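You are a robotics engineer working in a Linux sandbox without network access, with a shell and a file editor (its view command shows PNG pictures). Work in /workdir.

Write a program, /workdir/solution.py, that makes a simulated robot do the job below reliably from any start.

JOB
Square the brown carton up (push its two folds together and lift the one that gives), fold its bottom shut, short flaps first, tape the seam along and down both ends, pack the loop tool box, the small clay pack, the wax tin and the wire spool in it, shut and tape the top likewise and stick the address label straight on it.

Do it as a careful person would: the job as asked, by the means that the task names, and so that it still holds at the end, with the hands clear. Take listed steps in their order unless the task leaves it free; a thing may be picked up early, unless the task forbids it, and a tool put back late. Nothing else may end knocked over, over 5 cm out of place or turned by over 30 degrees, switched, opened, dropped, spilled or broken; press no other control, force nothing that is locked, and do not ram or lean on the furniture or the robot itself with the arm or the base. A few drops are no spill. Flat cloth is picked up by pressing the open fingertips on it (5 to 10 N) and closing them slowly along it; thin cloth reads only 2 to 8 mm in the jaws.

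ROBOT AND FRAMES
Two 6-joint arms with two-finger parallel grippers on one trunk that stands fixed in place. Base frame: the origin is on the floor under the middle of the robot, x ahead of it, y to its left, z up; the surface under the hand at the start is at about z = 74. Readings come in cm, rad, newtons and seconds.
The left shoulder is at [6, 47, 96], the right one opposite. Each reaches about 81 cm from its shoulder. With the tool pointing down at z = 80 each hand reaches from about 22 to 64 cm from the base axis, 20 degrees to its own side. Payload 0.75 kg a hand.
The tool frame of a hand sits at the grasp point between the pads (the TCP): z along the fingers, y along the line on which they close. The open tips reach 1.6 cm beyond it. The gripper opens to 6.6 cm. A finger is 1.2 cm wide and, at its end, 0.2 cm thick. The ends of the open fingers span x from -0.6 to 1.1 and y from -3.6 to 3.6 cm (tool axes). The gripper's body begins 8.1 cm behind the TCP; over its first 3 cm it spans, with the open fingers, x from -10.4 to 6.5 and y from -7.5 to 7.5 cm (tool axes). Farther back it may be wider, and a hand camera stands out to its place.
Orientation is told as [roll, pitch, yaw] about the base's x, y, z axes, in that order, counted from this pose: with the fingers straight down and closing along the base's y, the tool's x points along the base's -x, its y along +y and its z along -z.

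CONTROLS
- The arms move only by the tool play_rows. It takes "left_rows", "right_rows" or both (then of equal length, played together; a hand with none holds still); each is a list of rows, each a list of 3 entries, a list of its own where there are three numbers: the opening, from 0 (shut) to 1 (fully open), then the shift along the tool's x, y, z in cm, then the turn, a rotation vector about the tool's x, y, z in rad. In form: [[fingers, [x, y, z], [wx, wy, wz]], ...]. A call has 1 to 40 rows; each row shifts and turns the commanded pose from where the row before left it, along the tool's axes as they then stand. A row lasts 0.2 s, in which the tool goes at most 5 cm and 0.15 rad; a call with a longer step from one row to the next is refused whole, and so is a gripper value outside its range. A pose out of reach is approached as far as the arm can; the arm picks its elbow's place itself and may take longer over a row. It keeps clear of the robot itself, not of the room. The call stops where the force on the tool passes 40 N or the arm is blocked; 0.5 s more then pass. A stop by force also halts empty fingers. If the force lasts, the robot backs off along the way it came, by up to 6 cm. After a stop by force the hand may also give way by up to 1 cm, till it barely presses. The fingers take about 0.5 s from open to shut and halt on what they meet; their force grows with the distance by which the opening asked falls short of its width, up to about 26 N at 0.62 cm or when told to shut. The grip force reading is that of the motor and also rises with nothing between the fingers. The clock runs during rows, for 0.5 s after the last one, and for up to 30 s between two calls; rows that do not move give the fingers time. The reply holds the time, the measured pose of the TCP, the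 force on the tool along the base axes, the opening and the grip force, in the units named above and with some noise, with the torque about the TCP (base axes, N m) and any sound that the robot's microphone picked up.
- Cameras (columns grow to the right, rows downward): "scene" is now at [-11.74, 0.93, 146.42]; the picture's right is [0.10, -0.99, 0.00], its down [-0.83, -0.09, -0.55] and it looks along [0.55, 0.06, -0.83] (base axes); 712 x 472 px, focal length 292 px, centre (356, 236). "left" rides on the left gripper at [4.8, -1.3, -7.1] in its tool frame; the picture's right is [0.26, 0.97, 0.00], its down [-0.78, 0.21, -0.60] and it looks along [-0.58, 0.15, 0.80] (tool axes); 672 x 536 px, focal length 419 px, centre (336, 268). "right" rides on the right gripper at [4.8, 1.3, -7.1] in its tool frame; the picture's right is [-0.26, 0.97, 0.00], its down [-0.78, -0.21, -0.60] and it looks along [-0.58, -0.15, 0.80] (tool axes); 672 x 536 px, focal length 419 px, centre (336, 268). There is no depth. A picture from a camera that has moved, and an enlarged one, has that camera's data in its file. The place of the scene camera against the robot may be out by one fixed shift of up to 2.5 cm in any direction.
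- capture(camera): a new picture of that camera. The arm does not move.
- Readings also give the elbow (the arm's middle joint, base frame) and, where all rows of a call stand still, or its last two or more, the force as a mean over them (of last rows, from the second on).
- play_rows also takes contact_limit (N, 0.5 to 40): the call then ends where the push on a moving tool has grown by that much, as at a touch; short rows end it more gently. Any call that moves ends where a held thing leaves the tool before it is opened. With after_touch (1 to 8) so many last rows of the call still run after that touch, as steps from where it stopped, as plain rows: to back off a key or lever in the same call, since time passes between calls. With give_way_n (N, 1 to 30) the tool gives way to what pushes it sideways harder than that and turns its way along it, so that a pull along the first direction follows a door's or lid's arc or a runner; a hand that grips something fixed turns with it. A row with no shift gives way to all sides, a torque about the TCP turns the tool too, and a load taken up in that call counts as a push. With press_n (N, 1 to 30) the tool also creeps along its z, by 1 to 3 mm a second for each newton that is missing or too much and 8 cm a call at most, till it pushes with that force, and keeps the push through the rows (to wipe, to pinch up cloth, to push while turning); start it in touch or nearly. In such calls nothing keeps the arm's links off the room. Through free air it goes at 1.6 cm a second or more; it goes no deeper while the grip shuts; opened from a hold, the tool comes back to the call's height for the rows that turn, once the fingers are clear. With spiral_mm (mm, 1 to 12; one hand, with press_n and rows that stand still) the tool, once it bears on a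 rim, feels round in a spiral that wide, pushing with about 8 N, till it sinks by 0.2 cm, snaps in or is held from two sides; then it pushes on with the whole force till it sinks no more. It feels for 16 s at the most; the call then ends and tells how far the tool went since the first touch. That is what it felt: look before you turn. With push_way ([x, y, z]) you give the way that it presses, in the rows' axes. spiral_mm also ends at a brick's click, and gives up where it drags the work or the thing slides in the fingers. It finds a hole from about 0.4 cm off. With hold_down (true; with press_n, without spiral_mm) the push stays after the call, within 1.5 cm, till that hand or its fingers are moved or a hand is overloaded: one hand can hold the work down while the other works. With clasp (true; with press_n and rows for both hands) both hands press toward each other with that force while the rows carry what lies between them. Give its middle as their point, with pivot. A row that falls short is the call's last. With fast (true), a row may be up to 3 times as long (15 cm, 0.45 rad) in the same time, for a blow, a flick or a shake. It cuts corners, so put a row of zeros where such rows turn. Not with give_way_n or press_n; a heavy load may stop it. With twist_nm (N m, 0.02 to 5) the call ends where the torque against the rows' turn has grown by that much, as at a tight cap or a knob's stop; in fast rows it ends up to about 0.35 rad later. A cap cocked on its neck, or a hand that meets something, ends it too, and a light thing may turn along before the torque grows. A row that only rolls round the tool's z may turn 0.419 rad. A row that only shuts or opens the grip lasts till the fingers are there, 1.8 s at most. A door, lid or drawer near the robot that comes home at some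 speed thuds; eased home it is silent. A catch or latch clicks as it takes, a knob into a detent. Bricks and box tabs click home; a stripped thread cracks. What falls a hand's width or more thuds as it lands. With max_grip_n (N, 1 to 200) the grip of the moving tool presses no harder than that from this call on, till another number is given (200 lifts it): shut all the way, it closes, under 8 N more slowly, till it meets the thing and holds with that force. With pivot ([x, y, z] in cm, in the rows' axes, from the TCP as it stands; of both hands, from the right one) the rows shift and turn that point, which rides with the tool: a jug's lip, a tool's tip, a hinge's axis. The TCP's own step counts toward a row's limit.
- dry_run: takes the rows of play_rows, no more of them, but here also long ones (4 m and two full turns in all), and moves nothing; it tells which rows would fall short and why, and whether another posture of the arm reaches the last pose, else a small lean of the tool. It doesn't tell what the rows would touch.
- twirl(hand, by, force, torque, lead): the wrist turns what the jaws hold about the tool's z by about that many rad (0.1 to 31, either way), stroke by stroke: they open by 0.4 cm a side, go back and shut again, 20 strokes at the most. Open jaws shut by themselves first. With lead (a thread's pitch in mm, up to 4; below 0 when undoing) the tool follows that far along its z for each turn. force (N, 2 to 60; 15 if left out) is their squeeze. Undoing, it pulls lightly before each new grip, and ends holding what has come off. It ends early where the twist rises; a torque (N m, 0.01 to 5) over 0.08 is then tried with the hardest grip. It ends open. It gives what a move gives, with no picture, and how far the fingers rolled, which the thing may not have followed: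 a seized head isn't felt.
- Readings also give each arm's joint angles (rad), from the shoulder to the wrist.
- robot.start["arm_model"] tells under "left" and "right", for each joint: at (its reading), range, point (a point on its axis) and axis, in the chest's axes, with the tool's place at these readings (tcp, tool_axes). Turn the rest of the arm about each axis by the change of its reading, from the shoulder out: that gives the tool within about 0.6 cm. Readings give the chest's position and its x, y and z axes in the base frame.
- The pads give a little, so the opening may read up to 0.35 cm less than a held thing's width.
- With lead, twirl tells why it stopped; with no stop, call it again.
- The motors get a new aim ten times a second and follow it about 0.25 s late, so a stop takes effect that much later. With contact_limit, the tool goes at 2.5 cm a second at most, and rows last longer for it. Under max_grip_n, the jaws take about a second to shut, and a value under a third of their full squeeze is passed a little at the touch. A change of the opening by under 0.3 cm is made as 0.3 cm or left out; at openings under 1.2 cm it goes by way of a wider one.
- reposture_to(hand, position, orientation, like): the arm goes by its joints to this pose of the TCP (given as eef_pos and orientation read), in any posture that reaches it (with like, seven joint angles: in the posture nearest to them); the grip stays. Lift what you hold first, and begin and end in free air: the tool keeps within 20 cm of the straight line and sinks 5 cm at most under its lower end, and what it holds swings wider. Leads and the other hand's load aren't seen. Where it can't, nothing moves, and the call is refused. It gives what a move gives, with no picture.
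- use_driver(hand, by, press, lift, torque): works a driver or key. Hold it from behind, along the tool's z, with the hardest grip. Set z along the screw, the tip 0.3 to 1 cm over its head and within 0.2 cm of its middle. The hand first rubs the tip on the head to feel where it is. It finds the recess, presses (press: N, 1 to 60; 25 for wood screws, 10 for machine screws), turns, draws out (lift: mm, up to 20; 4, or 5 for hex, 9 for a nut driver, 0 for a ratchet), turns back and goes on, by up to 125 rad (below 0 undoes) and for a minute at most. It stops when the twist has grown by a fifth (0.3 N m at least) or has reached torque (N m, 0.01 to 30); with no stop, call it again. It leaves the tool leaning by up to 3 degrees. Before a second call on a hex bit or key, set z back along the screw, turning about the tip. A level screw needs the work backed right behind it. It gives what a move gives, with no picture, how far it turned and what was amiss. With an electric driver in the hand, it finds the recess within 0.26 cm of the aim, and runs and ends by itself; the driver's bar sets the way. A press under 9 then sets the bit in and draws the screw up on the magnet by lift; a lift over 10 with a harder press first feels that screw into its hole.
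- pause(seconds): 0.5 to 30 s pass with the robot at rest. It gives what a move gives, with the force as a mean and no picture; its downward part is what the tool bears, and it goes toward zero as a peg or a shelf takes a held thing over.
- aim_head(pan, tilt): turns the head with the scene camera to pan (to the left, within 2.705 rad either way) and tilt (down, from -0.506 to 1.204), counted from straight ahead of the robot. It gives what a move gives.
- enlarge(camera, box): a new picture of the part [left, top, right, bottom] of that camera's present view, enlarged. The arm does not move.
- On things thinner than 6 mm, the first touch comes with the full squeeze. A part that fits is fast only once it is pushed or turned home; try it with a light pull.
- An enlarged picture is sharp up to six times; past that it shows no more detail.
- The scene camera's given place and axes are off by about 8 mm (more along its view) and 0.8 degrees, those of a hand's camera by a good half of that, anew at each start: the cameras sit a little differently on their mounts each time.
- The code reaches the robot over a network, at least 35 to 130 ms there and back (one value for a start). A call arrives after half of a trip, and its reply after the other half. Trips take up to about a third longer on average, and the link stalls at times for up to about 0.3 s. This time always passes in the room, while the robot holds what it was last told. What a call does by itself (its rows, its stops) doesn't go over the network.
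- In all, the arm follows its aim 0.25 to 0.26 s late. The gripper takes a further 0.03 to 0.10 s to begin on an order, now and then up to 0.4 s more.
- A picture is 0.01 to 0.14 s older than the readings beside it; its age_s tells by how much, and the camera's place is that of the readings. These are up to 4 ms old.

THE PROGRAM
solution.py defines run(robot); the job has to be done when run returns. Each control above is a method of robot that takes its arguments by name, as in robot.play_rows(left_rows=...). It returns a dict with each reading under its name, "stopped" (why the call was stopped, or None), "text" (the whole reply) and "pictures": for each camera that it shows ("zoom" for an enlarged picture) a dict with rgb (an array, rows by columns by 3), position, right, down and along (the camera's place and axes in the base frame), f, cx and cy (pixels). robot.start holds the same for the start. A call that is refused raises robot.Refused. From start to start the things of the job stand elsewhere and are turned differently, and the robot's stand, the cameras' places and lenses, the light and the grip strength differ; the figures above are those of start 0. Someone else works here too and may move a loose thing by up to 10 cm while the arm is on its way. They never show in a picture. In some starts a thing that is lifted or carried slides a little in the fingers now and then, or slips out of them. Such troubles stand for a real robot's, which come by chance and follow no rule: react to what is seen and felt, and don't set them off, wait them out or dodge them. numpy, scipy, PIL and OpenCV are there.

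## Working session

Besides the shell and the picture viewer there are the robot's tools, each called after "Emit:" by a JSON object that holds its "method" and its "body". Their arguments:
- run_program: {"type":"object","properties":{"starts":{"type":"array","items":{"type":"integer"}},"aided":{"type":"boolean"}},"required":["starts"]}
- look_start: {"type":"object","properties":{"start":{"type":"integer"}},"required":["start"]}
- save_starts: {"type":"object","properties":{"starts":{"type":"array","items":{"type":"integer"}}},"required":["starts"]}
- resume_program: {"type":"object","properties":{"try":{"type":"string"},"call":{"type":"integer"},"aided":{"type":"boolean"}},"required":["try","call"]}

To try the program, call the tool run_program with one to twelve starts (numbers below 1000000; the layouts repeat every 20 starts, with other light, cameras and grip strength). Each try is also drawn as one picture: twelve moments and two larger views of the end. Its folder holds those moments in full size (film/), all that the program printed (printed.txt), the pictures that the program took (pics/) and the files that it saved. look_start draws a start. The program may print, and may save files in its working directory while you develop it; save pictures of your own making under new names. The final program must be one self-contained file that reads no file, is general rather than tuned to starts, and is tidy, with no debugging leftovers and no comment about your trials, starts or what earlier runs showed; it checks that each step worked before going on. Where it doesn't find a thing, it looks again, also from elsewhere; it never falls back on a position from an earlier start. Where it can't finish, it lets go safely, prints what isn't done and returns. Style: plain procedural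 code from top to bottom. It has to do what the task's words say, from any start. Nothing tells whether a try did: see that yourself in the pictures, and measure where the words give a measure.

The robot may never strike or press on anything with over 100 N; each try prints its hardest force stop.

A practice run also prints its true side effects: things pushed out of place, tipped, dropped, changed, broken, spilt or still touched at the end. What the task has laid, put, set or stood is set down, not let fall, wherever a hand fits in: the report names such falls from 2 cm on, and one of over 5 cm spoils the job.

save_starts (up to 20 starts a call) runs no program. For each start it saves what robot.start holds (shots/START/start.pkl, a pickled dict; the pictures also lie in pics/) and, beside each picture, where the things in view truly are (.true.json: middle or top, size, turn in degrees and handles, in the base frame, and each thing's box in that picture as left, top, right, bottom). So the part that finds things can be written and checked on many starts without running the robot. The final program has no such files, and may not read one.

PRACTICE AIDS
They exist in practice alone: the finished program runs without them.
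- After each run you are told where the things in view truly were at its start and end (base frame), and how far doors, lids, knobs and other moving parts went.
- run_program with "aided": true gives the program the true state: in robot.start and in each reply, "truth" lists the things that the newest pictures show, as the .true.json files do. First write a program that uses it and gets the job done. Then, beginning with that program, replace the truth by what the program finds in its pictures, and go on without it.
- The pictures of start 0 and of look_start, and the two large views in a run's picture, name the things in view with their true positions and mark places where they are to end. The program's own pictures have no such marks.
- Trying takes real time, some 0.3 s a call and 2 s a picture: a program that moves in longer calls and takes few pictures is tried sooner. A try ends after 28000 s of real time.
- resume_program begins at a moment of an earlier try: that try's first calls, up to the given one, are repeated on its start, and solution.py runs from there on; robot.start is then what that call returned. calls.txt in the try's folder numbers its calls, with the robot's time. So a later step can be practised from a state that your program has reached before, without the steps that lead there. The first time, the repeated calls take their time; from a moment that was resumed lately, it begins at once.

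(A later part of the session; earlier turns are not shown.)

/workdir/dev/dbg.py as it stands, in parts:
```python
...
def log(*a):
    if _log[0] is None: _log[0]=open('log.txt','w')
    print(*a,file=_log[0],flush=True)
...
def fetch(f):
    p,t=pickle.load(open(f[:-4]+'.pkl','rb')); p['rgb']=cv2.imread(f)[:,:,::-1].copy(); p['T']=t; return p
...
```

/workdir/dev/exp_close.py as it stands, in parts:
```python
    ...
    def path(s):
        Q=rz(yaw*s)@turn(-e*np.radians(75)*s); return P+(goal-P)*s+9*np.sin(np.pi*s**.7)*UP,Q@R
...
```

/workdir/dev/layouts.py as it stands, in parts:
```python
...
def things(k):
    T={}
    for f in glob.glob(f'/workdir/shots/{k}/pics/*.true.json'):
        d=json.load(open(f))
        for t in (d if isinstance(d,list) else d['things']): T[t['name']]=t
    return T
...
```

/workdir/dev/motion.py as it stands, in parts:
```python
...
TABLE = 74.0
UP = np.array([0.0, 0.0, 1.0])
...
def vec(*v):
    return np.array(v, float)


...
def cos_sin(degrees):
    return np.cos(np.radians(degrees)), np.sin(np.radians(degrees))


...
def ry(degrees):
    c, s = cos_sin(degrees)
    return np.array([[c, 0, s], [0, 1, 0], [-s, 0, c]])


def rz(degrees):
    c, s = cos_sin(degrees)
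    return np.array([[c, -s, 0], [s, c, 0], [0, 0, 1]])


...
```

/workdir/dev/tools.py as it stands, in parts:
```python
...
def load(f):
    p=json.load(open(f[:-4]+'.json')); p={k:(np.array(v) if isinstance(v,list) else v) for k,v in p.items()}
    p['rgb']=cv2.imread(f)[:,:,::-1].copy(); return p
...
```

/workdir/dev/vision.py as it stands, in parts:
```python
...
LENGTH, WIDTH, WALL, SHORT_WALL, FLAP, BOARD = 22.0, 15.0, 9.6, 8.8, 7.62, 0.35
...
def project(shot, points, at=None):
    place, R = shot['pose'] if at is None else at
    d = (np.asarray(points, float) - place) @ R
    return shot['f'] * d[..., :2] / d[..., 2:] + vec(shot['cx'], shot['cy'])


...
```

```bash
cd /workdir && cat runs/025_start6/solution.py && cat dev/layouts.py
```

```text
import sys; sys.path.insert(0,'/workdir/dev')
from dbg import *
def at(t,R): return np.asarray(t,float)-R@TIP
def lean(d,a,x): return axes(np.sin(np.radians(a))*np.asarray(d)-np.cos(np.radians(a))*UP,x=x)
G=vec(1.0,.3,0)
def calib(robot): pass
def drag(robot): pass
def sq1(robot): pass
def sq2(robot):
    C,e,H,L=S['C'],S['e'],S['H'],S['L']
    def arc(a,t,d=0,dz=0):
        R=lean(-e,t,e); c,s=cos_sin(a); return H+(15*c-d)*e+(15*s+.6+dz)*UP-R@vec(-.4,0,.3),R
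    play(robot,{'right':line(S['right']['aim'],arc(103,-22,0,-1.0),step=.5,angle=.06)})
    move(robot,'left',S['left']['aim'][0]-5*e+7*UP); shift(robot,'left',-8*e+14*UP)
    play(robot,{'right':[arc(a,-22,0,np.interp(a,[103,135],[-1.0,-.6])) for a in np.linspace(103,135,9)[1:]]}); take(robot,'scene'); angles(135); st('','right')
    play(robot,{'right':[arc(a,-22,-.3,0) for a in np.linspace(135,70,14)[1:]]})
    shift(robot,'right',3*e+12*UP); swing(robot,'right',PARK['right'],DOWN); snap(robot,'b',C+5*UP,25); angles('rest')
    for n in T:
        if 'carton' in n: log(n,{k:v for k,v in T[n].items() if k in('centre','axis','pivot','yaw','tilt')})
def stand(robot):
    t=T['brown carton back bottom flap']; e=S['e']; n=S['n']
    P=np.array(t['centre'])+G-1.2*n
    R0=axes(rz(-35)@n,y=UP)
    log([ (ik('left',P,R,f).round(2),slack(ik('left',P,R,f))) for R in (R0,R0@rz(180)) for f in (1,-1)])
    Ra=turn(-e*np.pi/2); yaw=0-np.degrees(np.arctan2(e[1],e[0]))
    for R in (R0,R0@rz(180)):
        for s in np.linspace(0,1,5):
            Q=rz(yaw*s)@turn(-e*np.pi/2*s); p=P+(vec(36,3,96.2)-P)*s+8*np.sin(np.pi*s)*UP; log(s,(Q@R)[:,2],ik('left',p,Q@R))
def run(robot): drive(robot,[calib,drag,sq1,sq2,stand])
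import json,glob,numpy as np,cv2,pickle
def things(k):
    T={}
    for f in glob.glob(f'/workdir/shots/{k}/pics/*.true.json'):
        d=json.load(open(f))
        for t in (d if isinstance(d,list) else d['things']): T[t['name']]=t
    return T
if __name__=='__main__':
  tiles=[]; s=3.3
  P=lambda x,y:(int((60-y)*s),int((85-x)*s))
  for k in range(20):
    T=things(k); im=np.full((int(72*s),int(125*s),3),255,np.uint8)
    tub=T.get('shellac tub'); o=np.array(tub['centre'][:2])-[46,52.5] if tub else None
    def rect(c,sz,yaw,col):
        a=np.radians(yaw); e=np.array([np.cos(a),np.sin(a)]); n=np.array([-e[1],e[0]]); c=np.array(c[:2])
        cv2.polylines(im,[np.array([P(*(c+e*i*sz[0]/2+n*j*sz[1]/2)) for i,j in((1,1),(1,-1),(-1,-1),(-1,1))])],True,col,1)
    for n,t in T.items():
        if 'size' in t and 'centre' in t and 'carton' not in n and n!='lid': rect(t['centre'],t['size'],t['yaw'],(0,0,255) if 'feeder' in n else (0,120,0))
    c=T['brown carton inside']; a=np.radians(c['yaw']); e=np.array([np.cos(a),np.sin(a)]); n=np.array([-e[1],e[0]]); O=np.array(c['top'][:2])+4.2*n
    rect(O+7.5*e,(37,24.8),c['yaw'],(0,100,200))
    if o is not None:
        cv2.line(im,P(21+o[0],60),P(21+o[0],-65),(0,0,0)); 
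        g=np.array([45.2,-40.25])+o; u=-np.array([np.cos(.183),np.sin(.183)]); w=np.array([u[1],-u[0]])*1
        rol=g-18.8*u; 
        for sg in (1,):
            ww=np.array([-u[1],u[0]])*sg
        rol=g-18.8*u+3.73*ww
        cv2.circle(im,P(*(rol+10.6*u-6*ww)),int(5.25*s),(255,0,0)); cv2.line(im,P(*(g-2.5*u)),P(*(g+9.5*u)),(255,0,0),3); cv2.circle(im,P(*rol),4,(255,0,0))
    for h in (47,-47): cv2.circle(im,P(6,h),int(58*s),(180,180,180))
    for x in (30,40,50,60):
        for y in range(-40,41,10): cv2.circle(im,P(x,y),1 if y else 2,(0,0,0),-1)
    cv2.putText(im,f'{k} {None if o is None else o.round(0)} {c["yaw"]:.0f}',(5,15),0,.45,(0,0,0)); cv2.rectangle(im,(0,0),(im.shape[1]-1,im.shape[0]-1),(0,0,0))
    tiles.append(im)
  cv2.imwrite('/workdir/v/a.png',np.vstack([np.hstack(tiles[i:i+4]) for i in range(0,20,4)]))
```

```bash
cd /workdir && python3 dev/layouts.py && python3 - <<'E'
import json,sys
sys.path.insert(0,'dev')
from layouts import things
T=things(6)
for k,t in T.items():
    if 'carton' not in k: print(k,{a:b for a,b in t.items() if a not in('name','box')})
E
ls runs | tr '\n' ' '
```

```text
loop tool box {'centre': [42.2, 18.3, 75.2], 'size': [13.0, 3.8, 2.4], 'yaw': 100.0, 'tilt': 0, 'foot_top_z': [74.0, 76.4]}
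small clay pack {'centre': [31.9, 14.1, 75.6], 'size': [9.0, 4.5, 3.2], 'yaw': -54.0, 'tilt': 0, 'foot_top_z': [74.0, 77.2]}
wax tin {'centre': [39.5, 36.2, 75.3], 'size': [5.1, 5.1, 2.6], 'yaw': -137.0, 'tilt': 0, 'foot_top_z': [74.0, 76.6]}
wire spool {'centre': [30.4, 30.6, 75.7], 'size': [4.8, 4.8, 3.4], 'yaw': 36.0, 'tilt': 0, 'foot_top_z': [74.0, 77.4]}
address label {'centre': [55.0, 20.1, 81.5], 'size': [7.6, 11.4, 0.0], 'yaw': -83.0, 'tilt': 0, 'foot_top_z': [81.4, 81.6]}
lid {'centre': [41.0, 47.5, 84.6], 'size': [11.8, 11.8, 1.0], 'yaw': -90.0, 'tilt': 0, 'foot_top_z': [84.1, 85.1]}
shellac tub {'centre': [41.0, 47.5, 79.4], 'size': [11.0, 11.0, 10.7], 'yaw': -90.0, 'tilt': 0, 'foot_top_z': [74.0, 84.7]}
002_start1 003_start0 004_start0 005_start0 006_start0 007_start0 008_start0 009_start0 010_start0 011_start0 012_start0 013_start3 014_start23 014_start3 015_start0 015_start16 015_start6 016_start6 017_start6 018_start6 019_start6 020_start6 021_start6 022_start6 023_start6 024_start6 025_start6 026_start6 027_start6 028_start6 029_start6 030_start6 031_start6 032_start6 033_start6 034_start6 035_start6 036_start6 037_start6 038_start6 039_start6 040_start6 041_start6 042_start6 043_start6 044_start6 045_start6 046_start6 047_start6 048_start6 049_start6 050_start6 051_start6 052_start6 053_start6 054_start6 055_start6 056_start6 057_start6 058_start6 059_start6 060_start6 061_start6 062_start6 063_start6 064_start6 065_start6 066_start6 067_start6 068_start6 069_start6 070_start6 071_start6 072_start6 073_start6 074_start6 075_start6 076_start6 077_start6 078_start6 079_start6 080_start6 081_start6 082_start6 083_start6 084_start6 085_start6 086_start6 087_start6 088_start6 089_start6 090_start6 091_start6 092_start6 
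```

View /workdir/v/a.png

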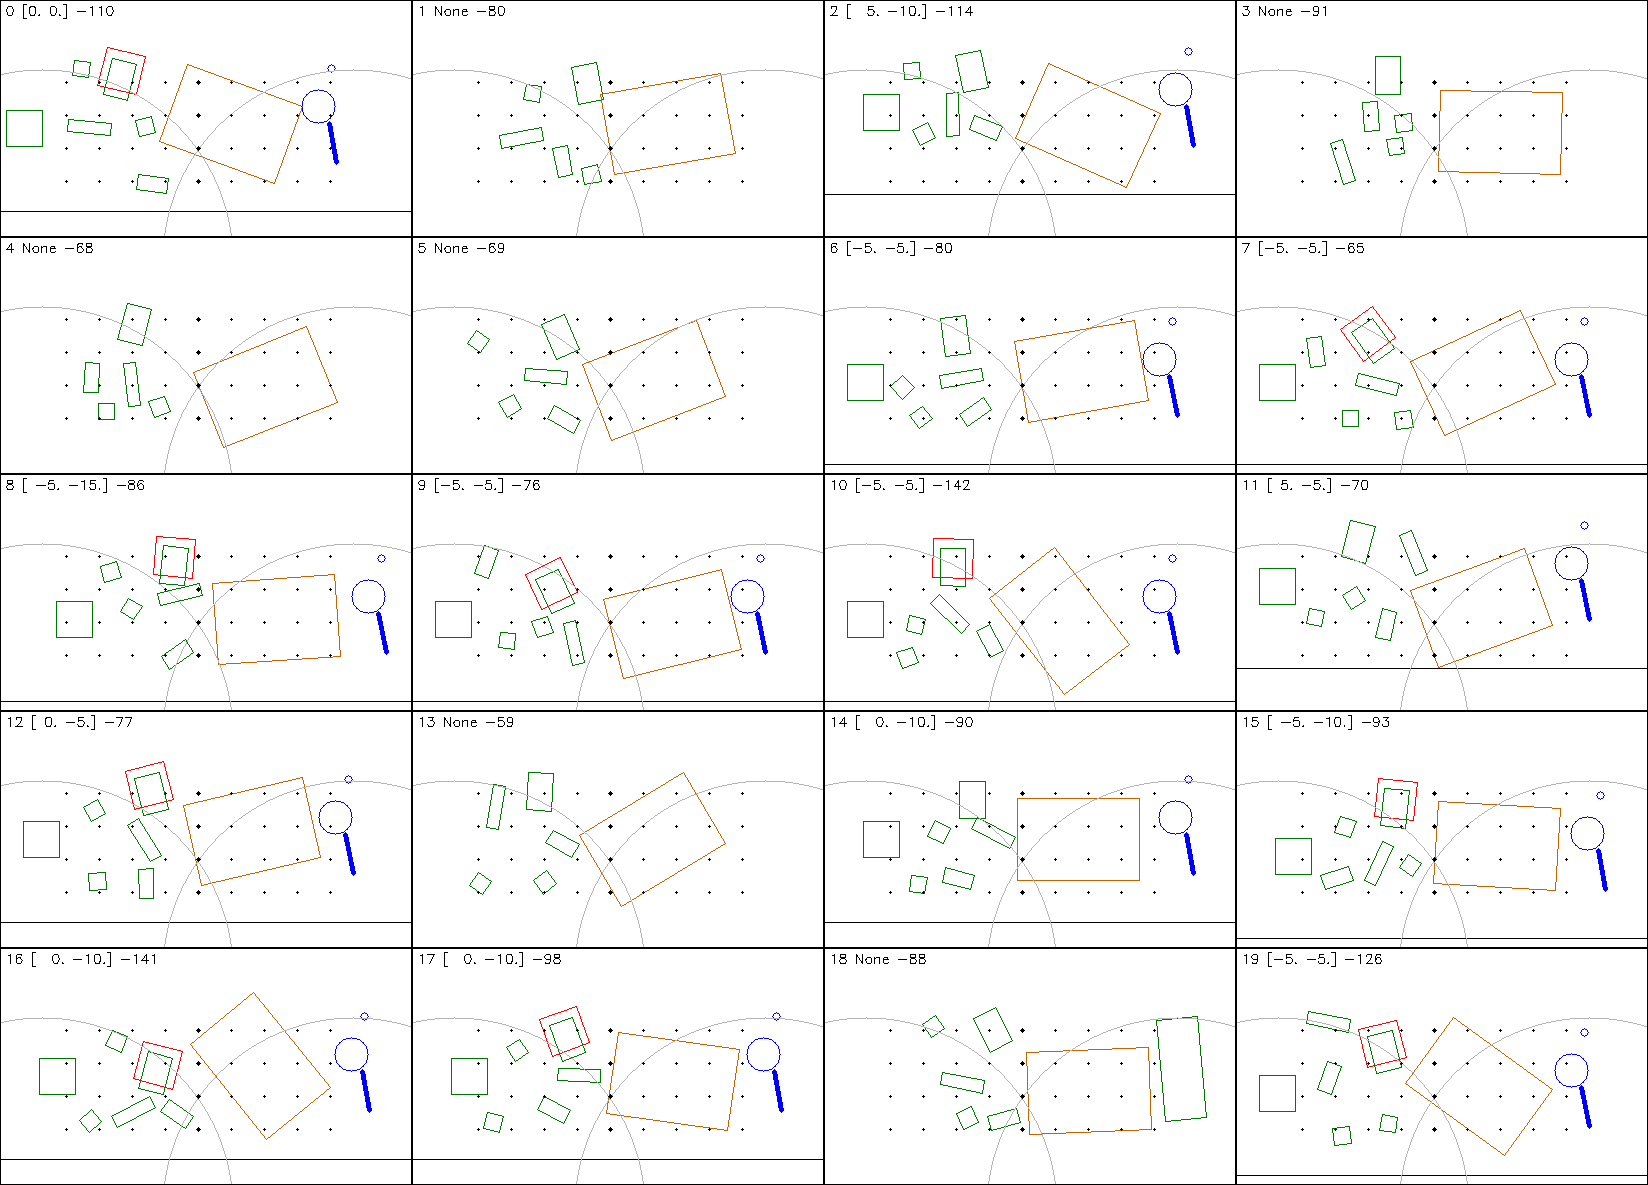

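```bash
cd /workdir && for d in 022 025 031 036 061 062 064 067 074 078 079 082 086 092; do echo $d: $(ls runs/${d}_start6/s/*.png 2>/dev/null | xargs -n1 basename | sed 's/.png//' | tr '\n' ' '); done; cat mont.py
```

```text
022: 0091_a10 0093_a25 0095_a50 0097_a70 0099_a80 0101_a90 0103_a100 0106_rel 0109_rel 0112_rel
025: 0112_b
031: 0133_rest 0147_down 0154_f20 0156_f45 0158_f0 0160_f90 0162_f30 0164_f110 0166_f50 0168_f135 0170_f60 0174_rest
036: 0142_down 0148_l30 0150_l90 0152_l122 0154_l80 0156_rest 0171_r30 0173_r90 0175_r122 0177_r80 0179_rest
061: 0157_flare 0162_flared
062:
064: 0260_ready 0262_(0,-5.5,-32,-90,0) 0264_(0,-5.5,-32,-90,6) 0266_(0,0,-32,-90,6) 0268_(0,0,-15,0,6) 0270_(3,0,10,0,6) 0272_(9,0,15,0,6) 0280_side 0282_(18,0,25,0,6) 0284_(22.7,0,38,0,6) 0286_(22.7,0,44,90,6) 0288_(22.7,-5,46,90,6)
067: 0262_ready 0264_(0,-5.5,-32,-90,0) 0266_(0,-5.5,-32,-90,7) 0268_(0,0,-32,-90,7) 0270_(0,0,-15,0,7) 0272_(3,0,10,0,9) 0274_(9,0,15,0,9) 0284_side 0286_(18,0,25,0,9) 0288_(22.7,0,38,0,7) 0290_(22.7,0,44,90,7) 0292_(22.7,-5,46,90,7)
074: 0312_(22.7,-5.5,35) 0315_(22.7,-5.5,25) 0318_(24.2,-5,15) 0321_(25.2,-3,5) 0324_(25.7,2,0) 0327_(25.7,7,0) 0330_(12,7,0) 0333_(0,7,0) 0336_(-8,6,-15) 0350_rend 0354_lend
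078: 0366_(0,[0.22,0.46]) 0368_(45,[0.18,0.49]) 0370_(90,[0.1,0.43]) 0372_(90,[0.11,0.42]) 0381_(0,[0.16,0.35]) 0383_(45,[0.12,0.37]) 0385_(90,[0.12,0.14]) 0387_(90,[0.17,0.14]) 0391_up
079: 0404_bent 0413_flared 0428_(over,np.float64(0.34)) 0430_down 0435_in 0448_(over,np.float64(0.31)) 0450_down 0455_in 0469_(over,np.float64(0.37)) 0471_down 0476_in 0488_(over,np.float64(0.37)) 0490_down 0495_in
082: 0508_r 0523_rest 0542_rest 0563_pressed 0571_held 0604_half 0637_cut 0650_rend 0654_lend
086: 0636_cut 0649_lend
092: 0687_pinneds 0689_outs 0692_helds 0694_0s 0696_4s 0698_8s 0700_12s 0702_16s 0704_20s 0706_24s 0713_ends
import sys,glob
from PIL import Image,ImageDraw
# usage: mont.py out cols scale files...
out,cols,sc=sys.argv[1],int(sys.argv[2]),float(sys.argv[3]); fs=sys.argv[4:]
ims=[Image.open(f).convert('RGB') for f in fs]
w=int(max(i.width for i in ims)*sc); h=int(max(i.height for i in ims)*sc)
W=Image.new('RGB',(w*min(cols,len(ims)),h*((len(ims)+cols-1)//cols)))
for j,(f,i) in enumerate(zip(fs,ims)):
    i=i.resize((int(i.width*sc),int(i.height*sc)),Image.LANCZOS); ImageDraw.Draw(i).text((3,3),f.split('/')[-1][:-4],fill=(255,255,0),stroke_width=1,stroke_fill=(0,0,0))
    W.paste(i,((j%cols)*w,(j//cols)*h))
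W.save(out)basename: missing operand
Try 'basename --help' for more information.
```

```bash
cd /workdir/runs && python3 ../mont.py ../v/a.png 3 0.72 031_start6/s/0133_rest.png 036_start6/s/0142_down.png 061_start6/s/0162_flared.png 078_start6/s/0391_up.png 079_start6/s/0413_flared.png 079_start6/s/0455_in.png 082_start6/s/0523_rest.png 082_start6/s/0563_pressed.png 082_start6/s/0571_held.png; python3 -c "
from PIL import Image; print(Image.open('082_start6/s/0571_held.png').size)"
```

```text
(712, 472)
```

View /workdir/v/a.png

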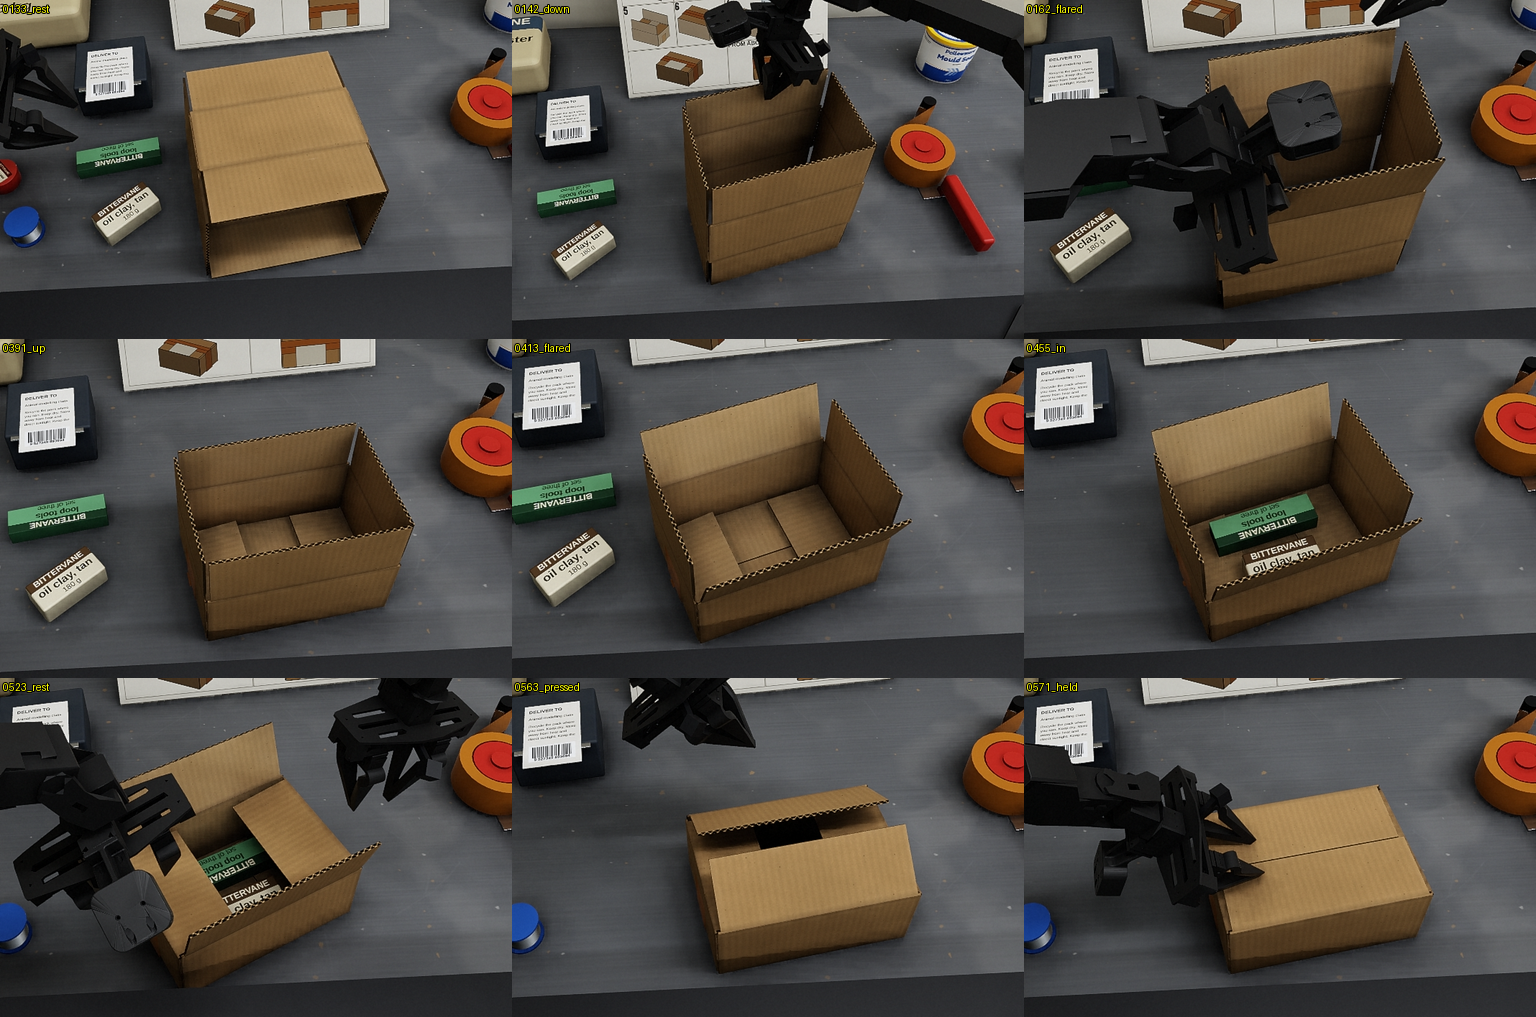

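```bash
cd /workdir && python3 - <<'E'
import sys; sys.path.insert(0,'dev')
from dbg import *
for f in ('runs/078_start6/s/0391_up.png','runs/031_start6/s/0133_rest.png'):
    p=fetch(f); print(f,p['f'],p['pose'][0])
    for k,t in p['T'].items():
        if 'carton' in k: print(' ',k[13:],{a:b for a,b in t.items() if a not in('name','box','box_px','handles','kind','range','unit')})
E
ls runs/*/s/*.png | wc -l
```

```text
runs/078_start6/s/0391_up.png 897.6 [ -8.29  -0.38 146.99]
   {'centre': [41.0, -9.2, 79.0], 'size': [22.0, 9.6, 0.4], 'yaw': -81.0, 'tilt': 90, 'foot_top_z': [74.2, 83.8]}
  right top flap {'centre': [35.2, -21.7, 87.2], 'moves': 'turns', 'axis': [-0.98, -0.19, 0.0], 'pivot': [35.2, -21.7, 83.4], 'now': 0.3, 'shut_open': [90.0, 0.0]}
runs/031_start6/s/0133_rest.png 763.5 [ -8.29  -0.38 146.99]
   {'centre': [35.8, -5.1, 74.2], 'size': [22.0, 9.6, 0.4], 'yaw': -82.0, 'tilt': 0, 'foot_top_z': [74.0, 74.3]}
  left wall {'centre': [34.2, 5.5, 81.9], 'moves': 'turns', 'axis': [-0.99, -0.15, 0.0], 'pivot': [34.3, 4.9, 89.3], 'now': 86.3, 'shut_open': [90.0, 0.0]}
  left top flap {'centre': [42.4, 6.7, 81.9], 'moves': 'turns', 'axis': [-0.01, 0.06, -1.0], 'pivot': [38.6, 6.2, 81.9], 'now': 0.4, 'shut_open': [90.0, 0.0]}
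  left bottom flap {'centre': [26.0, 4.3, 81.9], 'moves': 'turns', 'axis': [0.01, -0.06, 1.0], 'pivot': [29.8, 4.9, 81.9], 'now': 0.0, 'shut_open': [90.0, 0.0]}
  back wall {'centre': [35.9, -6.0, 89.5], 'moves': 'turns', 'axis': [-0.99, -0.15, 0.0], 'pivot': [37.5, -16.9, 89.3], 'now': 93.7, 'shut_open': [90.0, 0.0]}
  back top flap {'centre': [44.5, -4.7, 89.5], 'moves': 'turns', 'axis': [-0.15, 0.99, 0.0], 'pivot': [40.7, -5.3, 89.5], 'now': 0.0, 'shut_open': [90.0, 0.0]}
  back bottom flap {'centre': [27.4, -7.3, 89.5], 'moves': 'turns', 'axis': [0.15, -0.99, 0.0], 'pivot': [31.2, -6.7, 89.5], 'now': 0.0, 'shut_open': [90.0, 0.0]}
777
```

```bash
cd /workdir && cat > dev/see2.py <<'E'
from vision import *

HALF_LENGTH, HALF_WIDTH = 11.15, 7.65
X, Y, YAW, SKEW, NEAR, FAR, LEFT_END, RIGHT_END = range(8)


def climb(score, x, steps, halvings):
    """Pattern search for the greatest score; a step of zero keeps that value fixed."""
    x, best = np.array(x, float), score(x)
    for size in 0.5 ** np.arange(halvings + 1):
        for _ in range(12):
            start = x
            for move in np.diag(steps)[np.nonzero(steps)[0]] * size:
                best, x = max([(best, x)] + [(score(y), y) for y in (x + move, x - move)], key=lambda pair: pair[0])
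            if x is start:
                break
            best, x = max([(best, x), (score(2 * x - start), 2 * x - start)], key=lambda pair: pair[0])
    return x, best


def covered(shot, image, solids):
    """The sum of an image over the outline of some convex solids, each given by its corners."""
    mask = np.zeros(image.shape, np.uint8)
    for corners in solids:
        uv = np.clip(project(shot, corners) - 0.5, -2000, 2000)
        cv2.fillConvexPoly(mask, cv2.convexHull((16 * uv).astype(np.int32)), 1, shift=4)
    return cv2.mean(image, mask)[0] * cv2.countNonZero(mask)


def balanced(shot):
    """The picture in units of the grey table's colour."""
    rgb = shot['rgb'].astype(np.float32)
    some = rgb[::4, ::4].reshape(-1, 3)
    level = some.mean(1)
    grey = some[(np.ptp(some, axis=1) < 0.3 * level) & (level > 45) & (level < 175)]
    return rgb / (np.median(grey, axis=0) if len(grey) > 50 else 95).astype(np.float32) if len(grey) > 50 else rgb / 95


def carton_panels(state, stance):
    """Middle and half sides of each wall and flap. The carton is 'lying', 'on flaps' or 'on bottom'."""
    c, s = cos_sin(state[SKEW])
    along, across, panels = vec(0, 1, 0), vec(c, s, 0), []
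    sides = ((-HALF_WIDTH * across, along, NEAR), (HALF_WIDTH * across, -along, FAR),
             (HALF_LENGTH * along, across, LEFT_END), (-HALF_LENGTH * along, -across, RIGHT_END))
    for middle, way, flap in sides:
        half, high = (HALF_LENGTH, WALL / 2) if flap in (NEAR, FAR) else (HALF_WIDTH, SHORT_WALL / 2)
        panels.append((middle, half * way, high * UP))
        for k, angle in ((1, state[flap]), (-1, 90 * (stance == 'on bottom'))):
            c, s = cos_sin(angle)
            reach = FLAP / 2 * (k * c * UP + s * vec(way[1], -way[0], 0))
            panels.append((middle + k * high * UP + reach, (half - 0.35) * way, reach))
    height = {'lying': HALF_WIDTH * across[0] + 0.2, 'on flaps': WALL / 2 + FLAP, 'on bottom': WALL / 2 + 0.2}[stance]
    panels = np.array(panels) @ (rz(state[YAW]) @ ry(-90 * (stance == 'lying'))).T
    panels[:, 0] += vec(state[X], state[Y], TABLE + height)
    return panels


CORNERS = np.array([(a, b) for a in (-1, 1) for b in (-1, 1)])
RIM = np.array([(1, t, 1, 0) for t in np.linspace(-0.9, 0.9, 7)] + [(t, 1, 0, 1) for t in np.linspace(-0.94, 0.94, 18)])
RIM = np.vstack([RIM, -RIM])


def carton_edges(shot, panels):
    """Image points and outward normals of the panels' outlines, where no other panel hides them."""
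    eye, middle, sides = shot['pose'][0], panels[:, 0], panels[:, 1:]
    units = sides / np.linalg.norm(sides, axis=2, keepdims=True)
    normal = np.cross(units[:, 0], units[:, 1])
    points, out, along = middle[:, None] + RIM[:, :2] @ sides, RIM[:, 2:] @ units, RIM[:, :1:-1] @ units
    sideways = np.cross(along, points - eye)
    sideways *= np.sign((sideways * out).sum(2, keepdims=True))
    points = points + BOARD / 2 * normal[:, None] * np.sign((sideways * normal[:, None]).sum(2, keepdims=True))
    rays = points.reshape(-1, 3) - eye
    t = ((middle - eye) * normal).sum(1) / (rays @ normal.T + 1e-9)
    hits = eye + t[..., None] * rays[:, None] - middle
    inside = (np.abs(np.einsum('npk,pak->npa', hits, units)) < np.linalg.norm(sides, axis=2) + 0.1).all(2)
    own = np.repeat(np.eye(len(panels), dtype=bool), len(RIM), axis=0)
    seen = ~(inside & (t < 0.997) & ~own).any(1)
    uv = project(shot, eye + rays[seen])
    tangent = project(shot, eye + rays[seen] + 0.1 * along.reshape(-1, 3)[seen]) - uv
    return uv, tangent[:, ::-1] * vec(-1, 1) / np.linalg.norm(tangent, axis=1, keepdims=True)


def fit_carton(shot, guess, stance, free):
    rgb = cv2.GaussianBlur(balanced(shot), (0, 0), 0.8)
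    level = rgb.mean(2)
    tint = (rgb[..., 0] - rgb[..., 2]) / (3 * level + 0.2)
    card = np.clip((tint - 0.12) / 0.05, -np.clip((level - 0.4) / 0.25, 0.1, 1), 1)
    near_card = cv2.dilate((card > 0.5).astype(np.float32), np.ones((7, 7)))
    features = np.dstack([np.log(level + 0.1), 2 * tint])
    pixel = (np.linalg.norm(vec(guess[X], guess[Y], 85) - shot['pose'][0]) / shot['f'])

    def outline(state):
        panels = carton_panels(state, stance)
        return covered(shot, card, panels[:, :1] + CORNERS @ panels[:, 1:]) * pixel ** 2

    def matching(blur):
        smooth = cv2.GaussianBlur(features, (0, 0), blur)
        slopes = np.dstack([*np.gradient(smooth, axis=(1, 0))]) * (2.5 * blur * near_card[..., None])

        def score(state):
            uv, normal = carton_edges(shot, carton_panels(state, stance))
            uv = (uv - 0.5).astype(np.float32)
            g = cv2.remap(slopes.astype(np.float32), uv[None, :, 0], uv[None, :, 1], cv2.INTER_LINEAR)[0].reshape(-1, 2, 2)
            step = np.linalg.norm((g * normal[..., None]).sum(1), axis=1)
            return (step / (step + 0.15) - 0.25).sum() + 1.5 * outline(state)
        return score

    steps = vec(1, 1, 3, 3, 8, 8, 8, 8) * np.isin(np.arange(8), free)
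    state = climb(outline, guess, 3 * steps * (np.arange(8) < 3), 2)[0]
    rough = matching(3)
    for _ in range(2):
        for flap in set(free) & {NEAR, FAR, LEFT_END, RIGHT_END}:
            options = [np.where(np.arange(8) == flap, angle, state) for angle in range(-48, 103, 5)]
            state = max(options, key=lambda option: rough(option) - 0.06 * abs(option[flap] - guess[flap]))
        state = climb(rough, state, steps / 2, 1)[0]
    state, score = climb(matching(1.5), state, steps / 4, 2)
    return state, score, outline(state)
E
sed -i 's/slopes = np.dstack(\[\*np.gradient(smooth, axis=(1, 0))\]) \* (2.5 \* blur \* near_card\[..., None\])/slopes = (np.dstack(np.gradient(smooth, axis=(1, 0))) * (2.5 * blur * near_card[..., None])).astype(np.float32)/; s/cv2.remap(slopes.astype(np.float32),/cv2.remap(slopes,/' dev/see2.py
cat > dev/tfit.py <<'E'
import sys,time; sys.path.insert(0,'/workdir/dev')
from dbg import *; from see2 import *
def draw(p,s,stance):
    im=p['rgb'][:,:,::-1].copy()
    for u,v in carton_edges(p,carton_panels(s,stance))[0]: cv2.circle(im,(int(u*16-8),int(v*16-8)),20,(255,255,0),-1,cv2.LINE_AA,4)
    return im
if __name__=='__main__':
  cases=[('031_start6/s/0133_rest','lying',(36,-5,8,0,0,0,0,0),4),('036_start6/s/0142_down','on flaps',(37,-13,15,0,0,0,0,0),8),('061_start6/s/0162_flared','on flaps',(33,-9,11,0,-10,-10,0,0),8),
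  ('078_start6/s/0391_up','on bottom',(33,-9,11,0,0,0,0,0),8),('079_start6/s/0413_flared','on bottom',(33,-6,11,0,-20,-20,0,0),8),('079_start6/s/0455_in','on bottom',(38,-12,0,0,-20,-20,0,0),8),
  ('082_start6/s/0523_rest','on bottom',(33,-6,11,0,-20,-20,90,90),8),('082_start6/s/0563_pressed','on bottom',(33,-9,11,0,50,50,90,90),6),('082_start6/s/0571_held','on bottom',(33,-9,11,0,90,90,90,90),6)]
  ims=[]
  for f,stance,g,n in cases:
    p=fetch(f'/workdir/runs/{f}.png'); t=time.time(); s,sc,o=fit_carton(p,vec(*g),stance,range(n))
    T=p['T']; c=T.get('brown carton'); d={''.join(w[0] for w in n[13:].replace(' flap','').split()):round(t['now']) for n,t in T.items() if 'now' in t and 'carton' in n}
    print(f[-12:],s.round(1),round(sc),round(o),round(time.time()-t,1),'|',c and (np.array(c['centre'][:2])+[1,.3]-7.65*(stance!='lying')*rz(c['yaw']+90)[:2,0],c['yaw']+90),d)
    ims.append(cv2.resize(draw(p,s,stance),(570,378),interpolation=cv2.INTER_AREA))
  cv2.imwrite('/workdir/v/a.png',np.vstack([np.hstack(ims[i:i+3]) for i in (0,3,6)]))
E
python3 dev/tfit.py; nproc
```

```text
/s/0133_rest [36.8 -5.2  8.9 -3.2  0.   0.   0.   0. ] 1148 677 0.2 | (array([36.8, -4.8]), 8.0) {'lw': 86, 'lt': 0, 'lb': 0, 'bw': 94, 'bt': 0, 'bb': 0}
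/s/0142_down [ 37.2 -12.4  15.8  -4.5  -1.    2.   -3.5   1.5] 1142 677 0.9 | (array([ 22.01, -15.68]), 15.0) {'bb': 0, 'bw': 95, 'rb': 0, 'lb': 0, 'fb': 1, 'rw': 85, 'lw': 85, 'bt': 0, 'rt': 0}
/0162_flared [ 33.9 -10.2  11.  -10.3  -9.5 -13.    3.    0. ] 721 421 1.0 | (array([ 18.87, -11.73]), 10.0) {'fb': -11, 'lb': 0, 'bb': -11, 'rb': 0, 'lw': 80, 'bw': 100, 'rw': 80, 'ft': 0, 'lt': 0}
t6/s/0391_up [ 34.2 -10.4   9.7   1.5   1.    0.5   0.    0. ] 933 525 0.9 | (array([ 34.44, -10.1 ]), 9.0) {'rt': 0}
/0413_flared [ 33.7  -6.6  18.3   1.7 -19.  -21.   -1.5  -0.5] 1013 563 0.9 | (array([33.78, -6.24]), 17.0) {}
t6/s/0455_in [ 33.8  -6.5  18.6   1.7 -19.  -21.   -1.5  -1. ] 928 507 0.9 | (array([33.98, -6.14]), 17.0) {}
/s/0523_rest [ 33.   -4.8  26.4   1.1 -13.  -22.  100.5  94. ] 620 347 0.9 | (array([33.17, -4.33]), 25.0) {'lt': 99, 'rt': 95, 'bt': -14, 'lw': 88, 'rw': 88, 'ft': -21, 'bw': 92, 'rb': 90, 'fb': 90}
0563_pressed [ 33.3 -10.2   9.7   2.1  71.   52.   90.   90. ] 714 384 0.6 | (array([33.44, -9.9 ]), 9.0) {'ft': 53, 'lt': 99, 'bt': 52, 'rt': 95, 'lw': 88, 'fb': 90, 'bw': 92, 'rw': 88}
/s/0571_held [ 33.4 -10.3   9.9   1.3  89.   86.5  90.   90. ] 645 362 0.6 | (array([33.44, -9.9 ]), 9.0) {'lt': 99, 'lw': 88, 'ft': 91, 'bt': 90, 'bw': 92, 'rt': 95, 'rw': 88}
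2
```

View /workdir/v/a.png

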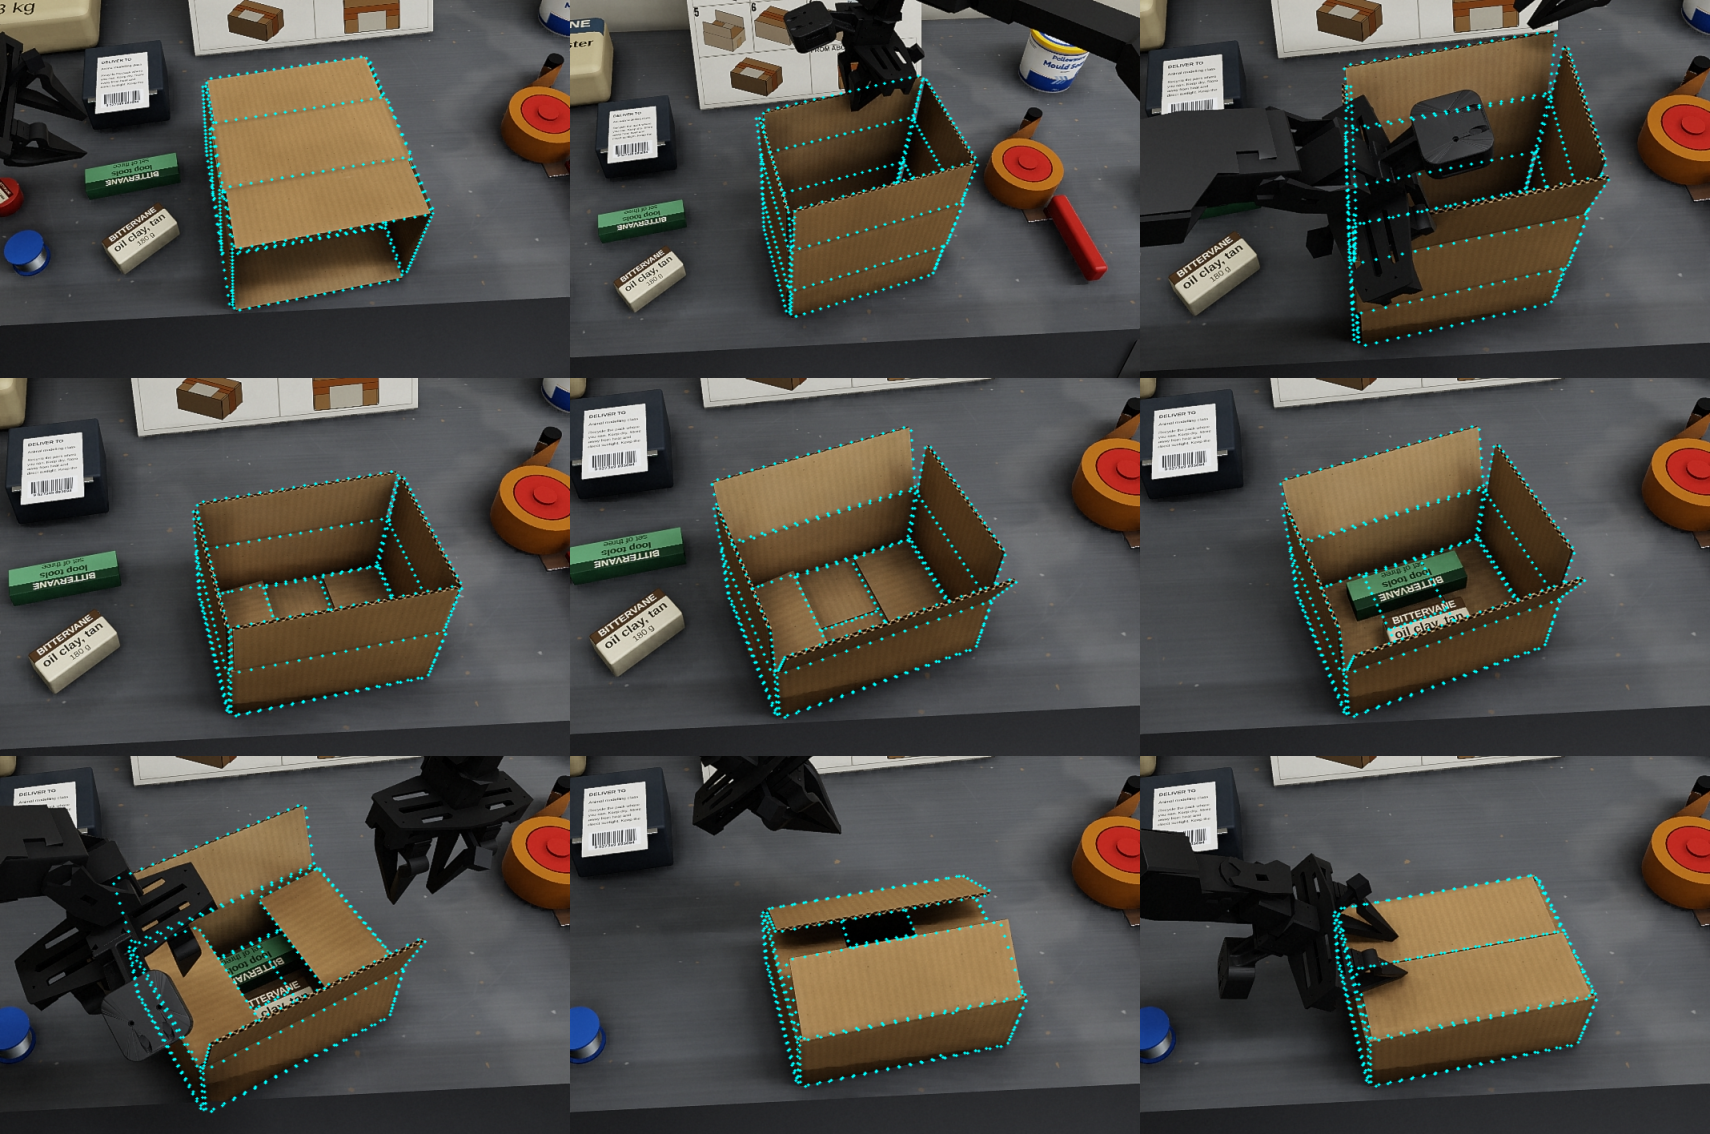

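```bash
cd /workdir && python3 - <<'E'
import sys,glob,pickle; sys.path.insert(0,'dev')
from dbg import *; from see2 import *
ims=[]
for k in range(20):
    st_=pickle.load(open(f'shots/{k}/start.pkl','rb')); p=st_['pictures']['scene']
    rgb=p['rgb']; b=balanced(p); 
    ims.append(rgb[110:300,170:570,::-1])
    if k<20: print(k,(rgb[200,300]/b[200,300]).round(0),p['position'].round(0),round(p['f']),end=' | ')
cv2.imwrite('v/a.png',np.vstack([np.hstack(ims[i:i+4]) for i in range(0,20,4)]))
E
```

```text
0 [91. 90. 83.] [-12.   1. 146.] 292 | 1 [86. 83. 74.] [-12.  -2. 146.] 318 | 2 [134. 128. 117.] [-10.   2. 148.] 336 | 3 [113. 105.  99.] [-11.  -2. 148.] 267 | 4 [89. 80. 72.] [-11.   1. 147.] 306 | 5 [138. 130. 109.] [-12.   4. 146.] 302 | 6 [135. 131. 121.] [-11.   1. 147.] 314 | 7 [83. 83. 86.] [-13.  -2. 146.] 289 | 8 [71. 70. 67.] [-13.  -2. 146.] 350 | 9 [89. 88. 85.] [-12.  -2. 147.] 274 | 10 [141. 131. 107.] [-10.   2. 149.] 343 | 11 [81. 73. 66.] [-10.   2. 149.] 356 | 12 [122. 113.  98.] [-13.   3. 146.] 290 | 13 [71. 65. 58.] [-11.  -0. 147.] 369 | 14 [151. 141. 114.] [-10.   1. 149.] 360 | 15 [78. 76. 73.] [-12.  -2. 146.] 329 | 16 [159. 146. 121.] [-11.   4. 149.] 354 | 17 [83. 76. 70.] [-11.  -1. 148.] 306 | 18 [88. 82. 72.] [-11.  -1. 148.] 349 | 19 [164. 146. 122.] [-12.   3. 146.] 274 | 
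```

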